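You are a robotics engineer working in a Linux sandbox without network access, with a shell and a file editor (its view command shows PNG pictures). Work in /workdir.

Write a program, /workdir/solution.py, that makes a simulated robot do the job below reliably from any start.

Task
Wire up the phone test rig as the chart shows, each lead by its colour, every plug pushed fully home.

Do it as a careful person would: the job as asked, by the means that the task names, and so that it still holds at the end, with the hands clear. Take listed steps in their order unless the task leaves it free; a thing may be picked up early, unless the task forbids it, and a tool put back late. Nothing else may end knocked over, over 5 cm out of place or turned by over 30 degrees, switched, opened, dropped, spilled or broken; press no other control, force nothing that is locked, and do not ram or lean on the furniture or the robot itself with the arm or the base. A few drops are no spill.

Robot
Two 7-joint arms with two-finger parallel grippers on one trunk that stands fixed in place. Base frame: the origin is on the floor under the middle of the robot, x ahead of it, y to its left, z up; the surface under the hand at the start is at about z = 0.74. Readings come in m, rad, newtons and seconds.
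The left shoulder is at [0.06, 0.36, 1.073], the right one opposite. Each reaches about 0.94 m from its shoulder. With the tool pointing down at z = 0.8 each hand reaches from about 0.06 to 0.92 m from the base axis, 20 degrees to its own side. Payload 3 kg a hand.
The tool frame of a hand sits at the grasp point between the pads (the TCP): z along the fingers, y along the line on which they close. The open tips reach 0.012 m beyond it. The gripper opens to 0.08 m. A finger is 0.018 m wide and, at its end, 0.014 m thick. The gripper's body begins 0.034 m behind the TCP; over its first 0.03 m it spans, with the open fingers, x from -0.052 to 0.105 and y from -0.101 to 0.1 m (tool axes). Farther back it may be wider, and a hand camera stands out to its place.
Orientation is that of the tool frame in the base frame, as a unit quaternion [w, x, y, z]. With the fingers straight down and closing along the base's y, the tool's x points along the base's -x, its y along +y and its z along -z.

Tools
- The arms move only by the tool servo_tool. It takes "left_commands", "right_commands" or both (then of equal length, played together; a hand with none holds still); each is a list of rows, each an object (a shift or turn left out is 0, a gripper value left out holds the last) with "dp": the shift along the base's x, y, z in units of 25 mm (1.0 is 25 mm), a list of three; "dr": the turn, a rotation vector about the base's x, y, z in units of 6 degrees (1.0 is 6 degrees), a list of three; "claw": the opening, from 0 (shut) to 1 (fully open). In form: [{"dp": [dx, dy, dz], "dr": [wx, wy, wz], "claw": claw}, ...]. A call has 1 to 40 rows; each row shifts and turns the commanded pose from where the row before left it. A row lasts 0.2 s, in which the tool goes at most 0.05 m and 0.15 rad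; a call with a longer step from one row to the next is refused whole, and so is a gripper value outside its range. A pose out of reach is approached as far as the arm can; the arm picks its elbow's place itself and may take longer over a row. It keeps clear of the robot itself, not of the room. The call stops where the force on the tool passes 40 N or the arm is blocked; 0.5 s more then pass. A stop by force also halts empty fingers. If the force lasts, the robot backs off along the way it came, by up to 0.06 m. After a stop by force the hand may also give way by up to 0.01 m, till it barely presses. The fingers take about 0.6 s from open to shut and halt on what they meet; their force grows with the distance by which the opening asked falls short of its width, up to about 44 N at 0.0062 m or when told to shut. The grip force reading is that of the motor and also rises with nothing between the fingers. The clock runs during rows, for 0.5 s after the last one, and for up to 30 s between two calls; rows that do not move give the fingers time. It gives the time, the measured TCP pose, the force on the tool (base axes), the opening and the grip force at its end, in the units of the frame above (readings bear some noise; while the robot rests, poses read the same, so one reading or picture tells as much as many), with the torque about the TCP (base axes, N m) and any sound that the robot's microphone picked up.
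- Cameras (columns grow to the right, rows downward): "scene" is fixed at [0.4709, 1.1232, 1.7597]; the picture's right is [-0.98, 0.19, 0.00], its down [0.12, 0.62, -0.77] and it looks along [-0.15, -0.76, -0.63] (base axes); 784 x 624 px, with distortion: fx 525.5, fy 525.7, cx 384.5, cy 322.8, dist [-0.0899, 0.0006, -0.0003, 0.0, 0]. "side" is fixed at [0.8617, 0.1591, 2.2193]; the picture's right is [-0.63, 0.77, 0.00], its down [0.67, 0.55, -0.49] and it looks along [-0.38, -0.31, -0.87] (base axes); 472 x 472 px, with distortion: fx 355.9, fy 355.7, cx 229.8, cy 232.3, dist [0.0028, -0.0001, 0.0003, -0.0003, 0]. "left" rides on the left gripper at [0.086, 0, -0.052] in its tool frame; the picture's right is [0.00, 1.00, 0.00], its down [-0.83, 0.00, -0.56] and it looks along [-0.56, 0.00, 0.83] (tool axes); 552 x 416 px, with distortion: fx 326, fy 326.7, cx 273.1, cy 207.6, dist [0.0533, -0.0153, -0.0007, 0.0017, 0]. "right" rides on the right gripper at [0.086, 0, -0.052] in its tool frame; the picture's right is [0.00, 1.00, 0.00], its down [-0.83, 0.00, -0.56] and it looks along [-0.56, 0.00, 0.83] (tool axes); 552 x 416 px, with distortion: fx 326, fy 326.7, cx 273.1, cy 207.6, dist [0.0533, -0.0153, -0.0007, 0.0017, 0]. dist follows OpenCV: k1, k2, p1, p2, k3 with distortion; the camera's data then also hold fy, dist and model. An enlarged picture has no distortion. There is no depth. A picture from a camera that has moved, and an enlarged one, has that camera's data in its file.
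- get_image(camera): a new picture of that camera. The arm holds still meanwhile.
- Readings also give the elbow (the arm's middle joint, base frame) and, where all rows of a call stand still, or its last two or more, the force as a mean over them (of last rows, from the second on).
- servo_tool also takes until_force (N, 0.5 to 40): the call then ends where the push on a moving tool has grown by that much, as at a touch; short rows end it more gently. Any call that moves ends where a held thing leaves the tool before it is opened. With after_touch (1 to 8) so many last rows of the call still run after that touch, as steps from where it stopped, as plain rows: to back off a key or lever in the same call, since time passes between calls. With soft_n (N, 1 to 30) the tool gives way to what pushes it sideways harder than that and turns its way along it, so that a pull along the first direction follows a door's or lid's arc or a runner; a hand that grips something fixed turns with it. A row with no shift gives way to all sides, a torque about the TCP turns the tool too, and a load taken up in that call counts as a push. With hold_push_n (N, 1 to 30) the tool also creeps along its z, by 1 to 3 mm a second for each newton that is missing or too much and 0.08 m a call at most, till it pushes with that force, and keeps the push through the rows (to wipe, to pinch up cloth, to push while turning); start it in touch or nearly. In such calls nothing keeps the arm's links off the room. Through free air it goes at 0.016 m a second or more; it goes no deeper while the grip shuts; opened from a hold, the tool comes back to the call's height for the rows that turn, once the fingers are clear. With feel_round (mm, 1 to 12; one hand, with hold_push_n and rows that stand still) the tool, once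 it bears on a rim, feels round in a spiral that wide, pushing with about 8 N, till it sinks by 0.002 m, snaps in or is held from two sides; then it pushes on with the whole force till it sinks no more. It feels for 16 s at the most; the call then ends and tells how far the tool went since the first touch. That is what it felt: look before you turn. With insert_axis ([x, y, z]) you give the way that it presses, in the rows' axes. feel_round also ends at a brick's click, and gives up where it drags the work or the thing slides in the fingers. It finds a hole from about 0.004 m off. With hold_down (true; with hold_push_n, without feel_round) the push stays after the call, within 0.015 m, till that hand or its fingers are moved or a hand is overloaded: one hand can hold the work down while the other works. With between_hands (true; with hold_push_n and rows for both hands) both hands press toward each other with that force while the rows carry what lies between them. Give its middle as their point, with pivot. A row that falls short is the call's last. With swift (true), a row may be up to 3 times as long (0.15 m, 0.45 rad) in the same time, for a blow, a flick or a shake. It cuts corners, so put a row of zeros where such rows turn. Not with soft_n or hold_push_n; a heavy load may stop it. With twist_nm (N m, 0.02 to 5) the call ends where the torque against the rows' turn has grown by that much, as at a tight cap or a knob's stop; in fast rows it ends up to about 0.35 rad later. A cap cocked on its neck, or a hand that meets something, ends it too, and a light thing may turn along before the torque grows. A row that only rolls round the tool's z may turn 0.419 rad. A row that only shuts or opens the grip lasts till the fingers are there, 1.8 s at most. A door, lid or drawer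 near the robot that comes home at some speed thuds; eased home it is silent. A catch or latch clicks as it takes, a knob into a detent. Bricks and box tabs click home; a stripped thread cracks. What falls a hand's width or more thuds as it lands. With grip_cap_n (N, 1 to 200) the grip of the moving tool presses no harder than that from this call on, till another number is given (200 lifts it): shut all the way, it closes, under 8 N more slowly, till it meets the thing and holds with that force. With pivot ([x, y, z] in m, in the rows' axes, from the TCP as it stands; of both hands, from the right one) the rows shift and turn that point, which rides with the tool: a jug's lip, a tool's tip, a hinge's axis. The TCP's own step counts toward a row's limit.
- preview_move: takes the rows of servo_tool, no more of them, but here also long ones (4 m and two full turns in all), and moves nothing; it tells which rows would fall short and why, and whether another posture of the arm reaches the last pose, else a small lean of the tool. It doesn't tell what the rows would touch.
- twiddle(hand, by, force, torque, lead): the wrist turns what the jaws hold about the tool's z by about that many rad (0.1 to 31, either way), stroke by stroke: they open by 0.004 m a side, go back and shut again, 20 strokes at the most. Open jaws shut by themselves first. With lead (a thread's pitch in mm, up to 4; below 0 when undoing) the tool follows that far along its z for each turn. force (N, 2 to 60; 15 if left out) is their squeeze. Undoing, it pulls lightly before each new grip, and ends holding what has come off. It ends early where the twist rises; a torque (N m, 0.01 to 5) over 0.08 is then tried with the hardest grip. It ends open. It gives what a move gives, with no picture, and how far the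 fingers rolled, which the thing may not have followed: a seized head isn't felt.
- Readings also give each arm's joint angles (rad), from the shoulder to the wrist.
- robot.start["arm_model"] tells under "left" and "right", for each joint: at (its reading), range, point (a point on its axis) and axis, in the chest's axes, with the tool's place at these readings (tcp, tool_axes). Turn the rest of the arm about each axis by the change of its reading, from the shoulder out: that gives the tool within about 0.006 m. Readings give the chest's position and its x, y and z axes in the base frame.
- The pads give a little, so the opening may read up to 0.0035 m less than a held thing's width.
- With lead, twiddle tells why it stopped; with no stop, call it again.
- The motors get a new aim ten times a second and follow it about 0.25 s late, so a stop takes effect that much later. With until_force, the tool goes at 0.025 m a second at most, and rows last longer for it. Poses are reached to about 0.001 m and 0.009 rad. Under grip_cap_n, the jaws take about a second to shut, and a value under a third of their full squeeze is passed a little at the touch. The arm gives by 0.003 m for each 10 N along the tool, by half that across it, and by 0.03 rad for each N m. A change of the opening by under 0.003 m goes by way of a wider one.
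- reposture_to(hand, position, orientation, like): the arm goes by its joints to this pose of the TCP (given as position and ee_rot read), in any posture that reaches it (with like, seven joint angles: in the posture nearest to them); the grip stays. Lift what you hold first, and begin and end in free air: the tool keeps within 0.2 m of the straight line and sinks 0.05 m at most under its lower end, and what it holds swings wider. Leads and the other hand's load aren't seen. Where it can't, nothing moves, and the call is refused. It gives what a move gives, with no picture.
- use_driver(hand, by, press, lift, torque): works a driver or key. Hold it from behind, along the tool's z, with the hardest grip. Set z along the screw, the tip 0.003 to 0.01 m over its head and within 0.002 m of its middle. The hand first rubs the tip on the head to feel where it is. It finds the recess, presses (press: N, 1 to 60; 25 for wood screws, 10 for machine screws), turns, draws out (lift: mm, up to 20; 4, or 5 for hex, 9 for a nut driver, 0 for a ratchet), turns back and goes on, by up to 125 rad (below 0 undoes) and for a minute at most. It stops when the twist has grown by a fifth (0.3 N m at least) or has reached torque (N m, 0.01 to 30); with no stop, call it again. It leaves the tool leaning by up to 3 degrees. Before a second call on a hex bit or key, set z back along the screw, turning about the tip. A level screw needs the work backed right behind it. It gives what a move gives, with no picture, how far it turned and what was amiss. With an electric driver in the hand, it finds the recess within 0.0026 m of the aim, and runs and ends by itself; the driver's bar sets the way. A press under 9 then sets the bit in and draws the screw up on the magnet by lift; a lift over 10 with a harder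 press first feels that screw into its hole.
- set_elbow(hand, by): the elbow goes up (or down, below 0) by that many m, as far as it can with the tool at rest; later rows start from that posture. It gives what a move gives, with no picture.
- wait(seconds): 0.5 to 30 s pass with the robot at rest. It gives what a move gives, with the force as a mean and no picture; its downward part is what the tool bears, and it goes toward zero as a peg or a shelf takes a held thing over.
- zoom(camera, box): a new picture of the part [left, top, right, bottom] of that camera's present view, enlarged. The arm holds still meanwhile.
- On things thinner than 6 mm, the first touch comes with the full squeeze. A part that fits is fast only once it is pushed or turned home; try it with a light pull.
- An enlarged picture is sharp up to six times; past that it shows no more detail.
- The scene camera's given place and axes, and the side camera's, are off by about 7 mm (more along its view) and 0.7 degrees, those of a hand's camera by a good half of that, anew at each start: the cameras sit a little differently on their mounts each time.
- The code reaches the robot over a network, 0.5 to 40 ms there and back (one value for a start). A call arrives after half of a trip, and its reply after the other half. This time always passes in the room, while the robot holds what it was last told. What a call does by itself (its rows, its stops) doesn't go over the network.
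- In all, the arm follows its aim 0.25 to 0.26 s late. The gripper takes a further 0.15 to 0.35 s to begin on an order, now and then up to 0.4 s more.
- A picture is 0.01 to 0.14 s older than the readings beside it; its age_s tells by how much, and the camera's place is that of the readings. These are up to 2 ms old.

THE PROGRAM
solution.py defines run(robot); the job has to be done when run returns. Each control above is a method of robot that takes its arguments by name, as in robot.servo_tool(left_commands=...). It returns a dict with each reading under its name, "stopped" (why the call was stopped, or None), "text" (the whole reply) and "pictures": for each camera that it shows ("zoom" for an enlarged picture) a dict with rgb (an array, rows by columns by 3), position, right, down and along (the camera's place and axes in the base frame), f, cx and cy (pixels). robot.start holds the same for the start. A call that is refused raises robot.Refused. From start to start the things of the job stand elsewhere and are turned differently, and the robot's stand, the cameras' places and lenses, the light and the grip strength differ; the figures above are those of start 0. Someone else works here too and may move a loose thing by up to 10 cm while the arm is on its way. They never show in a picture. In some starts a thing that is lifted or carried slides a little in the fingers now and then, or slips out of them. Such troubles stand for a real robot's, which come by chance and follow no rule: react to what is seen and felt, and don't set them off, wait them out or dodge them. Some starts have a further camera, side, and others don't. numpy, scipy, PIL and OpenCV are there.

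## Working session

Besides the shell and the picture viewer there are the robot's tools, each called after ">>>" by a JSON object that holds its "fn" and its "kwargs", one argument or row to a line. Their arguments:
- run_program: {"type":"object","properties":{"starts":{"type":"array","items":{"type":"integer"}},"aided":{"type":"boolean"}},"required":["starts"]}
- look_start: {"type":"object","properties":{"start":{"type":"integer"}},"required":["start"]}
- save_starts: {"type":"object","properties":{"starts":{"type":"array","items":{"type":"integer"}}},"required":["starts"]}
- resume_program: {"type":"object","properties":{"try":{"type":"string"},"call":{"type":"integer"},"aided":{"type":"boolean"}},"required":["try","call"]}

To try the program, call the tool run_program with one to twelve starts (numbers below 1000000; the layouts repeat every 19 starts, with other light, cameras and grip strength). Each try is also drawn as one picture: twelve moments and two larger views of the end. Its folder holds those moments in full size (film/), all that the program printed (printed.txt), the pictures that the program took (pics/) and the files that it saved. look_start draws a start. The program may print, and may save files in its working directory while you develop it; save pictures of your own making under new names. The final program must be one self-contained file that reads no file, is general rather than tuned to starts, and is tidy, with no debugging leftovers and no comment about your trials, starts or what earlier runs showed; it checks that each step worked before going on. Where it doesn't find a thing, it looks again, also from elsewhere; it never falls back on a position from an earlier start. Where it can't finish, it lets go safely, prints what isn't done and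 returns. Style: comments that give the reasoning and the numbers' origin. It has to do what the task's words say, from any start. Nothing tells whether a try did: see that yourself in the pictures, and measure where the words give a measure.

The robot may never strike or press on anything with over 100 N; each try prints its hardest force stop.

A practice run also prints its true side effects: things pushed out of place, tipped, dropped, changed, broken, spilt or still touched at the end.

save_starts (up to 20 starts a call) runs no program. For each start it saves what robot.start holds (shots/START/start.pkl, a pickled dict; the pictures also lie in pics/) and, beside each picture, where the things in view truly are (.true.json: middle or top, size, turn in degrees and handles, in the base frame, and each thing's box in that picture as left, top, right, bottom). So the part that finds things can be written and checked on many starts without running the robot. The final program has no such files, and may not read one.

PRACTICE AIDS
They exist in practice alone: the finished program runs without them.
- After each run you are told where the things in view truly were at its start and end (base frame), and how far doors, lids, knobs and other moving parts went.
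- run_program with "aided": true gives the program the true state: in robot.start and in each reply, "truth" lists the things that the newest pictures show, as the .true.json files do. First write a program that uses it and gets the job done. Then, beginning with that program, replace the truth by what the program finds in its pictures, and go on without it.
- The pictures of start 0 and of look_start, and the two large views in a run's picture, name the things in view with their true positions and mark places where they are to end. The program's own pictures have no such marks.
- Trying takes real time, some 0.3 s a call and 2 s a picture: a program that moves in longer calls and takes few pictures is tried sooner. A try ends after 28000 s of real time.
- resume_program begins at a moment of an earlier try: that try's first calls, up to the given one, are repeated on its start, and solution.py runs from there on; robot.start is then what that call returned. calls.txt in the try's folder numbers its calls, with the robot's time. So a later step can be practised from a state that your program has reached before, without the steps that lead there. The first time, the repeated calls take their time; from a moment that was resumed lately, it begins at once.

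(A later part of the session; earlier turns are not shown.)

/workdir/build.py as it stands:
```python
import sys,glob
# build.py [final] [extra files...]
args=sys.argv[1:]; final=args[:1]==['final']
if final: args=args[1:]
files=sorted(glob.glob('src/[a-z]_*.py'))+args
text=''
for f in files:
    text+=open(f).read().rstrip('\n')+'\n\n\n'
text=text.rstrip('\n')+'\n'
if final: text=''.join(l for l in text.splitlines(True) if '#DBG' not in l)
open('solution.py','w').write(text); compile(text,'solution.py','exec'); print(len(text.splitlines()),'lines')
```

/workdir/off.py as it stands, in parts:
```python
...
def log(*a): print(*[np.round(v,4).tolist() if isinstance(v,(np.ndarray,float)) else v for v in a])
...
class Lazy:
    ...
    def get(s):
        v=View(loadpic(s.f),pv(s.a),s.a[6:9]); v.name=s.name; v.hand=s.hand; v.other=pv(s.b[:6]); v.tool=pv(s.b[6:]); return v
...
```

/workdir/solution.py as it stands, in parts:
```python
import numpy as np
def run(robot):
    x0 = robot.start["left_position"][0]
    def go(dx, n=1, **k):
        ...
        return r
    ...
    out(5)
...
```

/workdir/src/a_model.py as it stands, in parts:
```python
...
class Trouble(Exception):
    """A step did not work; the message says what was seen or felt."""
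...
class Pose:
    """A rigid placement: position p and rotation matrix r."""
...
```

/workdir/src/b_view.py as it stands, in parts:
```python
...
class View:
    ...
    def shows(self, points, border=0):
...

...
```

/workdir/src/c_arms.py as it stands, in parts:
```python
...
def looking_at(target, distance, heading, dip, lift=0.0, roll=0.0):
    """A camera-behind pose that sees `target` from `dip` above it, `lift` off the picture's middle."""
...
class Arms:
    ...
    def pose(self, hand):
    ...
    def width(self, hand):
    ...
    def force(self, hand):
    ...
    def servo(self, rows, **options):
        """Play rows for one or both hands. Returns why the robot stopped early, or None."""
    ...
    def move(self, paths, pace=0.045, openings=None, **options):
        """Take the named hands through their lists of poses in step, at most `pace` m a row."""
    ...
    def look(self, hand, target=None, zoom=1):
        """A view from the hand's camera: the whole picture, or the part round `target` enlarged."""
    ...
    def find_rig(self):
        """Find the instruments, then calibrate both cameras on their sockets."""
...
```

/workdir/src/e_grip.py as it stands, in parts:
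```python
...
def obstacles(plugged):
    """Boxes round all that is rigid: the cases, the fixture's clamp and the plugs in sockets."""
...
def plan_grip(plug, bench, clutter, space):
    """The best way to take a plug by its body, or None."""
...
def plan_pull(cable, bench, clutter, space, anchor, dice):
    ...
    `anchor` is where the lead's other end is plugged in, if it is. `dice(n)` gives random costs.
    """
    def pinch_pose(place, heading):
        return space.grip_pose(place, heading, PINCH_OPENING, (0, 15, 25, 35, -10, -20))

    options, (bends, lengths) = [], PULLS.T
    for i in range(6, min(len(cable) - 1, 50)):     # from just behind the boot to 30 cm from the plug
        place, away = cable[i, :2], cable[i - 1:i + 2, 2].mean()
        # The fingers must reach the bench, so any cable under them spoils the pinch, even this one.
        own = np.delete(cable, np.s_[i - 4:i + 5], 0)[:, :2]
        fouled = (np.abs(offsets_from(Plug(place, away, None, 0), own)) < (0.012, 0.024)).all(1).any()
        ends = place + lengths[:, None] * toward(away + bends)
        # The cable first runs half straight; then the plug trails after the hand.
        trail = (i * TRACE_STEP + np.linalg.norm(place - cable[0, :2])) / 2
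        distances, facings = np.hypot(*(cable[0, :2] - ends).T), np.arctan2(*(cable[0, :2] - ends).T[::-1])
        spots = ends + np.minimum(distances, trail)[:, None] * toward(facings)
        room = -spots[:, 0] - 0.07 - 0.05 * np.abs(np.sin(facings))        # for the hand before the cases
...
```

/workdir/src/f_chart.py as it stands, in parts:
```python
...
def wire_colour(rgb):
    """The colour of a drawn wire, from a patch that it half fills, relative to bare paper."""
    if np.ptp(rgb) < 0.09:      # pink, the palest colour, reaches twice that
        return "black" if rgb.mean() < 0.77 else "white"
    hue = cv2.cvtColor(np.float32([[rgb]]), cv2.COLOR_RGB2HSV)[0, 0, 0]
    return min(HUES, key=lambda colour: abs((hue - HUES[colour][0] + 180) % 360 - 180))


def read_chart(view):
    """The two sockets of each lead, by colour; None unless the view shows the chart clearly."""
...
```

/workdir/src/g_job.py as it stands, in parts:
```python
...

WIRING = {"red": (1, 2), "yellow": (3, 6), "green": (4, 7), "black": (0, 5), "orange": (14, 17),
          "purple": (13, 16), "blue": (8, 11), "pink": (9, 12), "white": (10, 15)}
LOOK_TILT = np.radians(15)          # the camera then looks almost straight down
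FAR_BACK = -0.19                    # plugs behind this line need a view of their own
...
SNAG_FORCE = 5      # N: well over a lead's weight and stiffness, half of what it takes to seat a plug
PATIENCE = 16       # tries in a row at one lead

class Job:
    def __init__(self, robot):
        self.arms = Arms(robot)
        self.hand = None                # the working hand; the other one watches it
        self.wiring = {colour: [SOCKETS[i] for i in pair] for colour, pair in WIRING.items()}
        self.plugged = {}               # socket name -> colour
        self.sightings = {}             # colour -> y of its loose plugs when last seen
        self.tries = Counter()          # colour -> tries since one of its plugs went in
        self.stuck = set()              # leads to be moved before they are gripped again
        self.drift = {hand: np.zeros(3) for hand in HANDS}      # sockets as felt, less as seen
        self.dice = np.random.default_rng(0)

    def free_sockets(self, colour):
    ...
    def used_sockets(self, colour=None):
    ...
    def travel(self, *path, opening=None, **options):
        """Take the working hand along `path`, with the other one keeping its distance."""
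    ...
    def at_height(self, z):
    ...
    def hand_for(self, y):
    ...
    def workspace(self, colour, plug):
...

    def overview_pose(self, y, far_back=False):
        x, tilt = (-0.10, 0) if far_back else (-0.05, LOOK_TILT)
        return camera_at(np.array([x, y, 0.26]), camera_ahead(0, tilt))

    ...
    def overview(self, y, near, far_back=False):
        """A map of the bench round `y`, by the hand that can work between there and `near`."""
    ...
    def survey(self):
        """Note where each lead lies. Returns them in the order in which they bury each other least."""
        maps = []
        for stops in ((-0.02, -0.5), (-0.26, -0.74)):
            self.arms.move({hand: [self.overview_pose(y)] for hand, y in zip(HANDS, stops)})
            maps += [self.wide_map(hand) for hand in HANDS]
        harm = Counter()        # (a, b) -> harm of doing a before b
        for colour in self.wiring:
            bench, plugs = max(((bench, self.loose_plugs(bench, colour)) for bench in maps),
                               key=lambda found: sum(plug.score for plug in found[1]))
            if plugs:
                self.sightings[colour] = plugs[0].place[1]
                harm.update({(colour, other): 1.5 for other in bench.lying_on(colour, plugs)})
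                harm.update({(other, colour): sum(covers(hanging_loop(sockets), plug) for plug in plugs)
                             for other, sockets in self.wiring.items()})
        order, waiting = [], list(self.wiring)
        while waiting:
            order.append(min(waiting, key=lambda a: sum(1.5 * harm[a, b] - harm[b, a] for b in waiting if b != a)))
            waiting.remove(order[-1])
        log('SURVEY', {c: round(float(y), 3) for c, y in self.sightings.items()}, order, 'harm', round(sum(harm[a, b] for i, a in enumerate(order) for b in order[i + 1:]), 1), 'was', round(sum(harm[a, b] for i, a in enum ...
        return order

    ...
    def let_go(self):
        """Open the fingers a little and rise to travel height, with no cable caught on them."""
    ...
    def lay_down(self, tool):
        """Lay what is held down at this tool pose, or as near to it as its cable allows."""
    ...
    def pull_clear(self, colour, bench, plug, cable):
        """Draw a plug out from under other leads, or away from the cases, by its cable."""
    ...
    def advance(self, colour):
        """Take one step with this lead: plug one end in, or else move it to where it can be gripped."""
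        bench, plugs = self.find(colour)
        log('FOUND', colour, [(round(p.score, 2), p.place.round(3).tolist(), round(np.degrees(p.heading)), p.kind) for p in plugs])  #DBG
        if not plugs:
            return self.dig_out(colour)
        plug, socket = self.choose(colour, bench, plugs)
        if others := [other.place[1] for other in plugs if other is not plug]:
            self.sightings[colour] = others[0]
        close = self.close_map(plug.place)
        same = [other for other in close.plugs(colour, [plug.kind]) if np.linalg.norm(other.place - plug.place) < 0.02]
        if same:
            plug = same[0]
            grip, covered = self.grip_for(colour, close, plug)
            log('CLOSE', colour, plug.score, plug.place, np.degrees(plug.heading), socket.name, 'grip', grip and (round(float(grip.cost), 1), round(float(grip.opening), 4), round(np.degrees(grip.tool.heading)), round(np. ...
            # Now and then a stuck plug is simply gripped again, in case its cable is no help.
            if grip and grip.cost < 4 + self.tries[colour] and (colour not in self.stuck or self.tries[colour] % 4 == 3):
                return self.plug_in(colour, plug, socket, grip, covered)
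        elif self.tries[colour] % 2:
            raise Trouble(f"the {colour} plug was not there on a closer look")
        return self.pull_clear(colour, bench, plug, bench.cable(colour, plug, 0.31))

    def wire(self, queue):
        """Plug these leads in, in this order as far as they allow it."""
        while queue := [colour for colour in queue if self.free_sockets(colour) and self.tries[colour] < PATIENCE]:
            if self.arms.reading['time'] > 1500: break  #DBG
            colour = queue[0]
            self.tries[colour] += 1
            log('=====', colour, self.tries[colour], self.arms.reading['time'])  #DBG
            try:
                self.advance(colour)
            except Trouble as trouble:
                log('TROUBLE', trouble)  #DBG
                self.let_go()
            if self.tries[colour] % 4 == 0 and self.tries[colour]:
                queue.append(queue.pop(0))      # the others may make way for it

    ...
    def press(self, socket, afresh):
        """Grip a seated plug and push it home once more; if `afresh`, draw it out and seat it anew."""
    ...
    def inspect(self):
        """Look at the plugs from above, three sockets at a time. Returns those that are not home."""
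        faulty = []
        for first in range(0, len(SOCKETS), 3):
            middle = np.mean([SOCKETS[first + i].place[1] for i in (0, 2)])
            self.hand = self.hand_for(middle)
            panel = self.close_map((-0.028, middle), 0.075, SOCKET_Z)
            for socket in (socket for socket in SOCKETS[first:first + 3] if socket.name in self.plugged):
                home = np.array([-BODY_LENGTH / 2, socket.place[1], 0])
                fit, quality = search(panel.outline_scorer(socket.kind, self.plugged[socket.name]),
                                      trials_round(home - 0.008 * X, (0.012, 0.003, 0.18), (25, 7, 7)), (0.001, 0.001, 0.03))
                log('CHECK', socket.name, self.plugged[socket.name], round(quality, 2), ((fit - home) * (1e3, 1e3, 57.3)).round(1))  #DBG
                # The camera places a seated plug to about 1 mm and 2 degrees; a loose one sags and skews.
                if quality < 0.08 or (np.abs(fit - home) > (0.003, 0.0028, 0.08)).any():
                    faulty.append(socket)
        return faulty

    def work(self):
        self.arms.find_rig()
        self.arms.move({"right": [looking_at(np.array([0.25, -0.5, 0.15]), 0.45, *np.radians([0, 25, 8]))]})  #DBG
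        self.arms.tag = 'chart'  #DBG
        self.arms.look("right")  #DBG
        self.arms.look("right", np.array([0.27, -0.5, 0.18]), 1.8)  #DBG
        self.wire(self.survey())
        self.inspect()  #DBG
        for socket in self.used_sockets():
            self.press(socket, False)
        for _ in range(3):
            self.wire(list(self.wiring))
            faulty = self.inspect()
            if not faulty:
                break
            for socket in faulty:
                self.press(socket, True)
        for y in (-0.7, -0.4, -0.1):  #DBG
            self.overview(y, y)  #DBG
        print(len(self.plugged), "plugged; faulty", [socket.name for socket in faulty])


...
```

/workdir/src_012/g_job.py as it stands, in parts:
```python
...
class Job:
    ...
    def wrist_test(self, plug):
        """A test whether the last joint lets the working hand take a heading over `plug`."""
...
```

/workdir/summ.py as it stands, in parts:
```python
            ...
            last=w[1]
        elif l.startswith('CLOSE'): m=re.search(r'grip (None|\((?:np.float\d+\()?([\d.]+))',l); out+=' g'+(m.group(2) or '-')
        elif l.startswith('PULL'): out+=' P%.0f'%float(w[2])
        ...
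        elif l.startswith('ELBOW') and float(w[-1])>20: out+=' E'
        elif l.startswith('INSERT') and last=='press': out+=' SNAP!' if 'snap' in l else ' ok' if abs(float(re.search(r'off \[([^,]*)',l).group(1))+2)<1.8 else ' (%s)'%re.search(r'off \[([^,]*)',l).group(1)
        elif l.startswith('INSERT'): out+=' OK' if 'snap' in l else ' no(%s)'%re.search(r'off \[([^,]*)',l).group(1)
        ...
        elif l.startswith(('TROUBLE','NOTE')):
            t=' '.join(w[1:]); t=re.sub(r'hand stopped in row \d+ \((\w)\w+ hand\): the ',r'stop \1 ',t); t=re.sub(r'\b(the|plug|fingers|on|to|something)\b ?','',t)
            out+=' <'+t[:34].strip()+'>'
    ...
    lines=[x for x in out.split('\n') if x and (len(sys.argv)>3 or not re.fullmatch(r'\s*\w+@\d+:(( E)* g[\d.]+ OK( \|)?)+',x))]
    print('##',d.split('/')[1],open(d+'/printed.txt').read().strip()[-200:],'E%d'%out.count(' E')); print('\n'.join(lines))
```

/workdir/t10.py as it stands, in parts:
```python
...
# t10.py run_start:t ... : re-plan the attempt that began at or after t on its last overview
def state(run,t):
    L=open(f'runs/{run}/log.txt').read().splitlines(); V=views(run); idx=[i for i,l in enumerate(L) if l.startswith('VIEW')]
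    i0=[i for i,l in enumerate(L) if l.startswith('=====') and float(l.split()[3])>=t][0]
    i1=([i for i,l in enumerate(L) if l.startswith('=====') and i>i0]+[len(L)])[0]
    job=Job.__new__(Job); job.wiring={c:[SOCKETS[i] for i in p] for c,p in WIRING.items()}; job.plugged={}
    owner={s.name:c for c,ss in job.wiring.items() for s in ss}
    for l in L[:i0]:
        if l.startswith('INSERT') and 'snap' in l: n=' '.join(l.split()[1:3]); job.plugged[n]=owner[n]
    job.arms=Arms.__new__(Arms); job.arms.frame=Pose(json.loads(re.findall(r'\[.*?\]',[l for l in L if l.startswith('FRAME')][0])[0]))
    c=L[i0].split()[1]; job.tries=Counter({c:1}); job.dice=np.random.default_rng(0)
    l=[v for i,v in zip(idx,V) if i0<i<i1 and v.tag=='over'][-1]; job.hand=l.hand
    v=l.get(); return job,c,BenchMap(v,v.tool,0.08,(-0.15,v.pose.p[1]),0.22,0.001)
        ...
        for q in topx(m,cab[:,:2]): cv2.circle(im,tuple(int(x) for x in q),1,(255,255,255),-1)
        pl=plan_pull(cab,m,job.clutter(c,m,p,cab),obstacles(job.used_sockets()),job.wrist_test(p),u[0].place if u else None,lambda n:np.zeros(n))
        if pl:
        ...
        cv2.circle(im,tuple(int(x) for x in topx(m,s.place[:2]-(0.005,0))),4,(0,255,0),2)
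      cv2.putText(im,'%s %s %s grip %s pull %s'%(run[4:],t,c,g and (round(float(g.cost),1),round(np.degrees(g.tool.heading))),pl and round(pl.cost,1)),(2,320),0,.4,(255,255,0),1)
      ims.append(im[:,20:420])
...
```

```bash
cd /workdir && python3 - <<'E'
def sub(f,a,b):
    s=open(f).read(); assert s.count(a)==1,(f,a); open(f,'w').write(s.replace(a,b))
sub('src/f_chart.py',"< 0.09:      # pink, the palest colour, reaches twice that","< 0.065:     # green, the dullest colour, reaches about twice that")
f='src/g_job.py'
s=open(f).read()
a=s.index('WIRING = {'); b=s.index('LOOK_TILT =')
s=s[:a]+s[b:]
s=s.replace("        self.wiring = {colour: [SOCKETS[i] for i in pair] for colour, pair in WIRING.items()}\n","        self.wiring = {}                # colour -> its two sockets, from the chart\n        self.faulty = []                # sockets whose plugs looked wrong at the last inspection\n")
s=s.replace("for i, a in enumerate(list(WIRING)) for b in list(WIRING)[i + 1:])","for i, a in enumerate(list(self.wiring)) for b in list(self.wiring)[i + 1:])")
s=s.replace("PATIENCE = 16 ","PATIENCE = 24 ").replace("> 1500: break  #DBG","> 3000: break  #DBG")
s=s.replace('''    def overview_pose(''','''    def read_wiring(self):
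        """Read the chart that stands behind the instruments, from other places if need be."""
        for distance, y in product((0.45, 0.38), (-0.47, -0.32, -0.62, -0.17, -0.77)):
            self.hand = self.hand_for(y)
            # Aimed low in the picture, the chart is clear of the fingers.
            self.travel(looking_at(np.array([0.25, y, 0.15]), distance, *np.radians([0, 25, -8])))
            self.arms.tag = 'chart'  #DBG
            if wiring := read_chart(self.arms.look(self.hand)):
                return wiring
            log('NOTE chart unread')  #DBG
        raise Trouble("the chart could not be read")

    def overview_pose(''')
s=s.replace('''        while queue := [colour for colour in queue if self.free_sockets(colour) and self.tries[colour] < PATIENCE]:''','''        while queue := self.still_to_try(queue):''')
s=s.replace('''    def wire(self, queue):''','''    def still_to_try(self, colours):
        return [colour for colour in colours if self.free_sockets(colour) and self.tries[colour] < PATIENCE]

    def wire(self, queue):''')
s=s.replace("home = np.array([-BODY_LENGTH / 2, socket.place[1], 0])","home = np.array([self.drift[self.hand][0] - BODY_LENGTH / 2, socket.place[1], 0])")
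a=s.index('    def work(self):')
s=s[:a]+'''    # ----- the whole -----

    def work(self):
        self.arms.find_rig()
        self.wiring = self.read_wiring()
        self.wire(self.survey())
        self.faulty = self.inspect()
        for _ in range(3):
            for socket in self.faulty:
                self.press(socket, afresh=True)
            self.wire(self.wiring)
            # A tug on its cable can draw a plug out by less than a picture shows for certain.
            for socket in self.used_sockets():
                self.press(socket, afresh=False)
            self.faulty = self.inspect()
            if not self.faulty and not self.still_to_try(self.wiring):
                break
        for y in (-0.7, -0.4, -0.1):  #DBG
            self.overview(y, y)  #DBG

    def stand_clear(self):
        """Put down anything still held, then raise both hands well above the bench."""
        arms = self.arms
        if self.hand:
            if 0.002 < arms.width(self.hand) < 0.017 and arms.pose(self.hand).p[0] < -0.03:
                self.lay_down(self.at_height(FINGER_REACH))
            self.let_go()
            arms.move({hand: [Pose([-0.12, arms.pose(hand).p[1], 0.3], arms.pose(hand).r)] for hand in HANDS})

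    def report(self):
        undone = [f"the {colour} lead is not plugged into {socket.name}"
                  for colour in self.wiring for socket in self.free_sockets(colour)]
        undone += [f"the plug in {socket.name} may not be fully home" for socket in self.faulty]
        if not self.wiring:
            undone = ["no lead is plugged in"]
        print("Not done: " + "; ".join(undone) if undone else f"All {len(self.plugged)} plugs are home as the chart shows.")


def run(robot):
    job = Job(robot)
    for stage in (job.work, job.stand_clear):
        try:
            stage()
        except (Trouble, robot.Refused) as trouble:
            print("Stopped:", trouble)
    job.report()
'''
open(f,'w').write(s)
sub('t10.py',"def state(run,t):",'WIRING={"red": (1, 2), "yellow": (3, 6), "green": (4, 7), "black": (0, 5), "orange": (14, 17),"purple": (13, 16), "blue": (8, 11), "pink": (9, 12), "white": (10, 15)}\ndef state(run,t):')
sub('t10.py',"obstacles(job.used_sockets()),job.wrist_test(p),","job.workspace(c,p),")
sub('t10.py',"grip %s pull %s'%(run[4:],t,c,g and (round(float(g.cost),1),round(np.degrees(g.tool.heading))),","grip %s pull %s'%(run[4:],t,c,g and (round(float(g.cost),1),round(np.degrees(g.tool.heading)),'H'*(plan_grip.gap>.002)),")
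E
cat > x_pull.py <<'E'
_seat = Job.seat
def seat(self, colour, socket, held):
    _seat(self, colour, socket, held)
    arms, hand = self.arms, self.hand
    x0 = arms.pose(hand).p[0]
    def out(n, d=-0.9):
        print("\n  out", end=" ")
        for _ in range(n):
            arms.servo({hand: [{"dp": [d / 25, 0, 0]}, {}, {}, {}]})
            print("%.1f:%.1f%s" % ((arms.pose(hand).p[0] - x0) * 1e3, arms.force(hand)[0], "*" + str(arms.reading.get("heard")) if arms.reading.get("heard") else ""), end=" ")
        arms.aims[hand] = arms.frame @ arms.pose(hand)
    def push(**k):
        t = arms.reading["time"]
        arms.servo({hand: [{}] * k.pop("n", 3)}, **k)
        print("| push", k.get("feel_round"), "%.1f %s %.0fs" % ((arms.pose(hand).p[0] - x0) * 1e3, arms.reading.get("heard"), arms.reading["time"] - t), end="")
    ax = list(arms.frame.r[:, 0])
    print("\n" + socket.name, socket.kind, end="")
    out(6); push(hold_push_n=18, feel_round=1, insert_axis=ax)
    out(6); push(hold_push_n=18, feel_round=1, insert_axis=ax)
    push(hold_push_n=18, feel_round=1, insert_axis=ax)
    out(9); push(hold_push_n=18, feel_round=1, insert_axis=ax)
Job.seat = seat
def work(self):
    self.arms.find_rig()
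    self.wiring = self.read_wiring()
    self.survey()
    self.wire(["red", "purple"])
Job.work = work
E
rm -f v/a.png; python3 t10.py 012_start14:296:422:987:1121 012_start2:347:383 012_start3:825 012_start6:860 012_start17:1005:1144:1250 012_start13:440; python3 build.py x_pull.py
```

```text
1598 linesTraceback (most recent call last):
  File "/workdir/t10.py", line 22, in <module>
    job,c,m=state(run,float(t)); f=job.loose_plugs(m,c); im=draw(m,f); g=pl=None
            ~~~~~^^^^^^^^^^^^^^
  File "/workdir/t10.py", line 15, in state
    l=[v for i,v in zip(idx,V) if i0<i<i1 and v.tag=='over'][-1]; job.hand=l.hand
      ~~~~~~~~~~~~~~~~~~~~~~~~~~~~~~~~~~~~~~~~~~~~~~~~~~~~~~^^^^
IndexError: list index out of range
```

View /workdir/v/a.png

```text
The path /workdir/v/a.png does not exist. Please provide a valid path.
```

>>> {"fn": "run_program", "kwargs": {
  "starts": [9]
}}

```text
start 9: the program ran to its end; ended at 711 s after 238 calls; force stops 0; side effects: none; picture: runs/014_start9/film.png
truly, at the start (base frame, m): black test lead middle [0.592, 0.417, 0.742]; black plug middle [0.706, 0.368, 0.745], turned -123.0 degrees; black plug middle [0.683, 0.333, 0.745], turned -123.0 degrees; red test lead middle [0.528, 0.275, 0.742]; red plug middle [0.653, 0.27, 0.745], turned -102.0 degrees; red plug middle [0.644, 0.229, 0.745], turned -102.0 degrees; yellow test lead middle [0.56, 0.13, 0.742]; yellow plug middle [0.68, 0.165, 0.745], turned -84.0 degrees; yellow plug middle [0.684, 0.123, 0.745], turned -84.0 degrees; green test lead middle [0.54, 0.029, 0.742]; green plug middle [0.656, 0.074, 0.745], turned -79.0 degrees; green plug middle [0.664, 0.032, 0.745], turned -79.0 degrees; blue test lead middle [0.579, -0.067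, 0.743]; blue plug middle [0.689, -0.016, 0.746], turned -70.0 degrees; blue plug middle [0.699, -0.042, 0.746], turned -75.0 degrees; pink test lead middle [0.548, -0.124, 0.743]
truly, at the end (base frame, m): black test lead middle [0.592, 0.417, 0.742]; black plug middle [0.706, 0.368, 0.745], turned -123.0 degrees; black plug middle [0.684, 0.334, 0.745], turned -122.0 degrees; red test lead middle [0.631, 0.268, 0.759]; red plug middle [0.753, 0.306, 0.776], turned -90.0 degrees; red plug middle [0.752, 0.233, 0.776], turned -90.0 degrees; yellow test lead middle [0.561, 0.128, 0.742]; yellow plug middle [0.68, 0.165, 0.745], turned -81.0 degrees; yellow plug middle [0.684, 0.123, 0.745], turned -84.0 degrees; green test lead middle [0.54, 0.029, 0.742]; green plug middle [0.656, 0.074, 0.745], turned -79.0 degrees; green plug middle [0.664, 0.032, 0.745], turned -79.0 degrees; blue test lead middle [0.579, -0.067, 0.743]; blue plug middle [0.689, -0.016, 0.746], turned -70.0 degrees; blue plug middle [0.699, -0.042, 0.746], turned -75.0 degrees; pink test lead middle [0.548, -0.124, 0.743]

METER A banana
  out 0.0:0.1 0.0:2.8 -0.0:7.2 -0.5:7.6 -0.5:8.6 -1.9:8.7 | push 1 -0.0 None 17s
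  out -0.0:-7.2 -0.1:-3.0 -0.1:0.6 -0.1:3.8 -0.1:7.6 -0.4:8.7 | push 1 -0.0 None 17s| push 1 0.1 None 17s
  out 0.1:-6.4 -0.0:-2.7 -0.0:0.8 -0.0:4.1 -0.1:7.6 -0.6:8.8 -1.1:9.3 -1.8:10.7 -2.8:9.4 | push 1 0.3 None 17s
SUPPLY + banana
  out 0.0:-1.2 0.0:4.2 0.0:7.1 -0.2:9.4 -1.4:8.7 -2.1:9.1 | push 1 0.2 None 17s
  out 0.2:-8.1 0.2:-3.9 0.2:-1.0 0.1:2.8 0.1:6.3 -0.5:8.8 | push 1 0.3 None 17s| push 1 0.3 None 17s
  out 0.2:-5.1 0.2:-2.5 0.2:1.4 0.2:4.2 0.2:8.3 0.2:7.1 -0.5:8.9 -1.9:8.3 -2.4:8.6 | push 1 0.3 None 17s
PROGRAMMER USB usb-c
  out 0.0:3.2 0.0:4.2 -0.1:7.5 -0.8:9.3 -1.3:7.9 -2.8:9.1 | push 1 0.2 None 17s
  out 0.2:-6.1 0.2:-2.5 0.1:0.7 0.1:4.1 0.1:8.5 -0.6:9.8 | push 1 0.3 None 17s| push 1 0.3 None 17s
  out 0.3:-5.3 0.3:-2.4 0.3:2.0 0.2:3.5 0.1:7.3 -0.4:8.3 -0.9:8.1 -1.4:9.2 -2.4:9.2 | push 1 0.6 None 17s
HUB 2 usb-a
  out 0.0:3.2 0.0:3.0 -0.1:6.4 -1.1:9.3 -1.5:9.1 -3.1:8.8 | push 1 -0.0 None 17s
  out -0.0:-6.8 -0.1:-2.7 -0.1:-0.2 -0.1:4.0 -0.2:6.6 -0.8:7.5 | push 1 0.1 None 17s| push 1 0.1 None 17s
  out 0.0:-2.8 0.0:-2.9 0.0:-0.8 0.0:3.3 -0.1:5.4 -0.1:5.9 -0.2:8.8 -1.2:9.1 -2.1:8.2 | push 1 0.3 None 17sNot done: the black lead is not plugged into SUPPLY -; the black lead is not plugged into FIXTURE GND; the yellow lead is not plugged into METER COM; the yellow lead is not plugged into FIXTURE BATT; the green lead is not plugged into METER V; the green lead is not plugged into FIXTURE TEST; the blue lead is not plugged into FIXTURE UART; the blue lead is not plugged into PROGRAMMER UART; the pink lead is not plugged into FIXTURE AUDIO; the pink lead is not plugged into PROGRAMMER AUDIO; the white lead is not plugged into FIXTURE USB; the white lead is not plugged into HUB 1; the orange lead is not plugged into PROGRAMMER 12V; the orange lead is not plugged into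 HUB 12V
```

```bash
cd /workdir && rm -f v/a.png; python3 t10.py 012_start14:296:422:987:1121 012_start2:346:383 012_start3:820 012_start6:855 012_start17:1004:1144 012_start15:1288 012_start13:440 2>&1 | tail -3; python3 build.py; grep -c NOTE runs/014_start9/log.txt; grep NOTE runs/014_start9/log.txt | head -3
```

```text
3.7757971485455832
1568 lines
0
```

View /workdir/v/a.png

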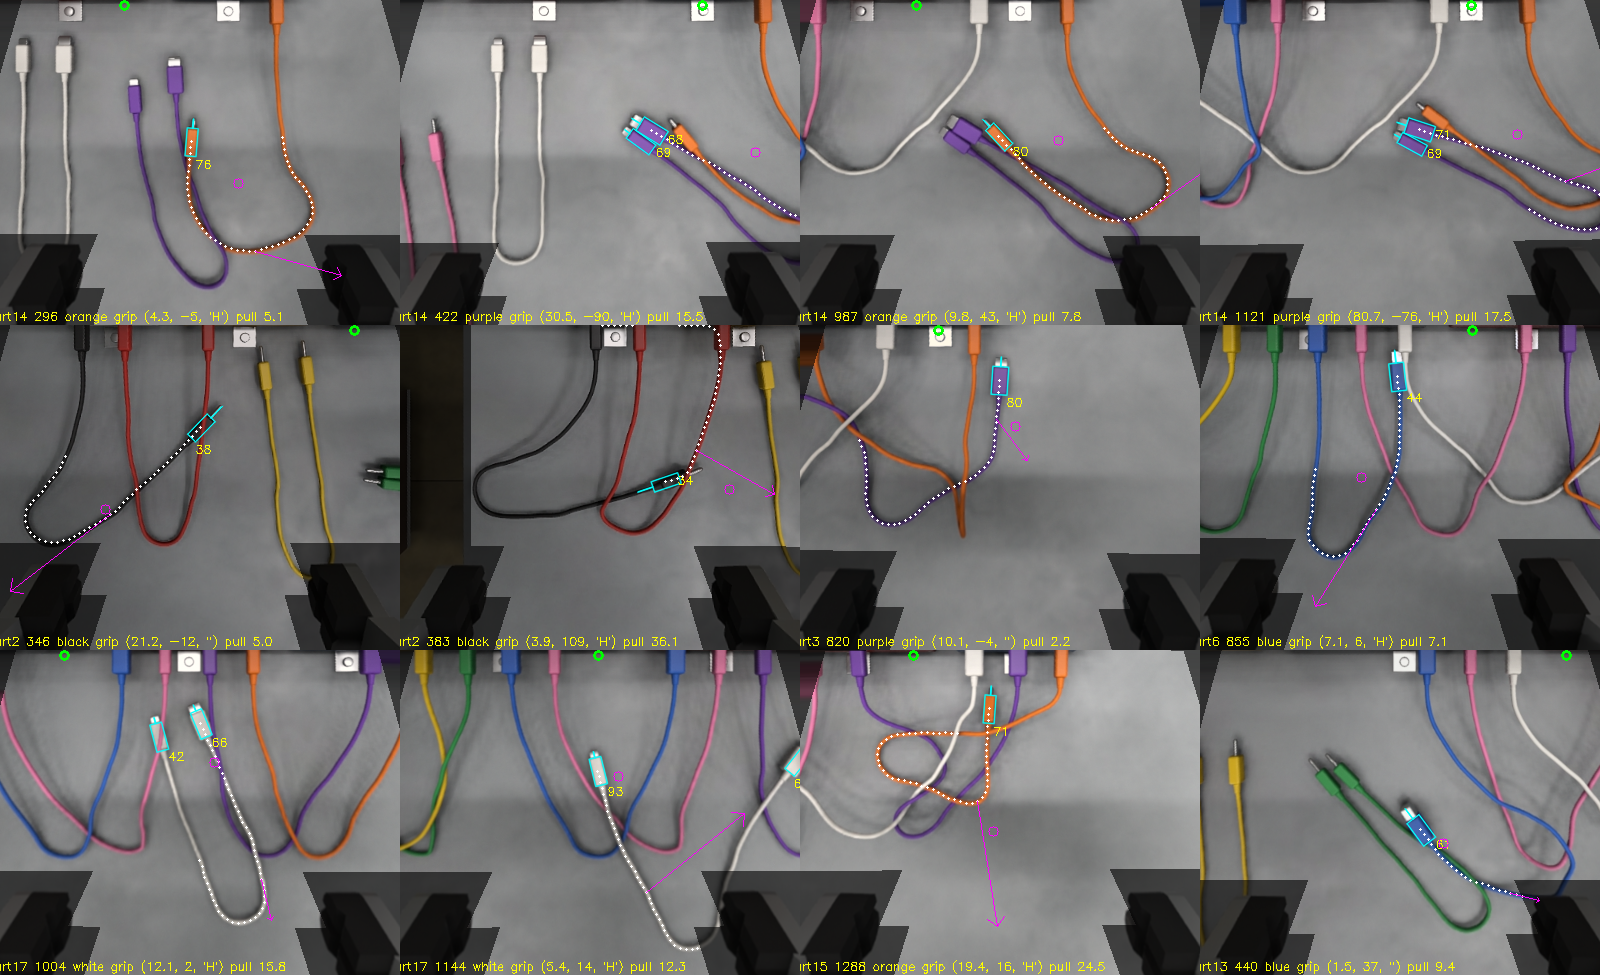

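```bash
cd /workdir && python3 - <<'E'
def sub(f,a,b):
    s=open(f).read(); assert s.count(a)==1,(f,a); open(f,'w').write(s.replace(a,b))
sub('src/e_grip.py','''        # The fingers must reach the bench, so''','''        if bench.at(clutter, cable[None, i - 1:i + 2, :2])[..., 0].mean() > 0.5:
            continue        # another lead shows here
        # The fingers must reach the bench, so''')
sub('src/g_job.py','''        return self.pull_clear(colour, bench, plug, bench.cable(colour, plug, 0.31))
''','''        cable = bench.cable(colour, plug, 0.31)
        middle = (cable[:, 1].min() + cable[:, 1].max()) / 2
        if abs(middle - bench.eye[1]) > 0.06:       # the cable runs off toward the picture's side
            bench = self.overview(middle, middle)
            cable = bench.cable(colour, plug, 0.31)
        return self.pull_clear(colour, bench, plug, cable)
''')
sub('summ.py',"out+=' g'+(m.group(2) or '-')","out+=' g'+(m.group(2) or '-')+'H'*('HIGH' in l)")
sub('summ.py',"(( E)* g[\\d.]+ OK","(( E)* g[\\d.]+H? OK")
sub('summ.py',"t=re.sub(r'hand stopped in row","t=re.sub(r'a move of .*? early: (stopped in row \\d+ \\(\\w+ hand\\): the )?','stop ',t); t=re.sub(r'hand stopped in row")
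sub('summ.py',"<1.8 else","<2.2 else")
sub('summ.py',"print('\\n'.join(lines))","print('\\n'.join(lines).replace(' E ',' ').replace(' E ',' ').replace(' E ',' '))")
E
python3 build.py && python3 -m pyflakes solution.py 2>/dev/null | head
```

```text
1575 lines
```

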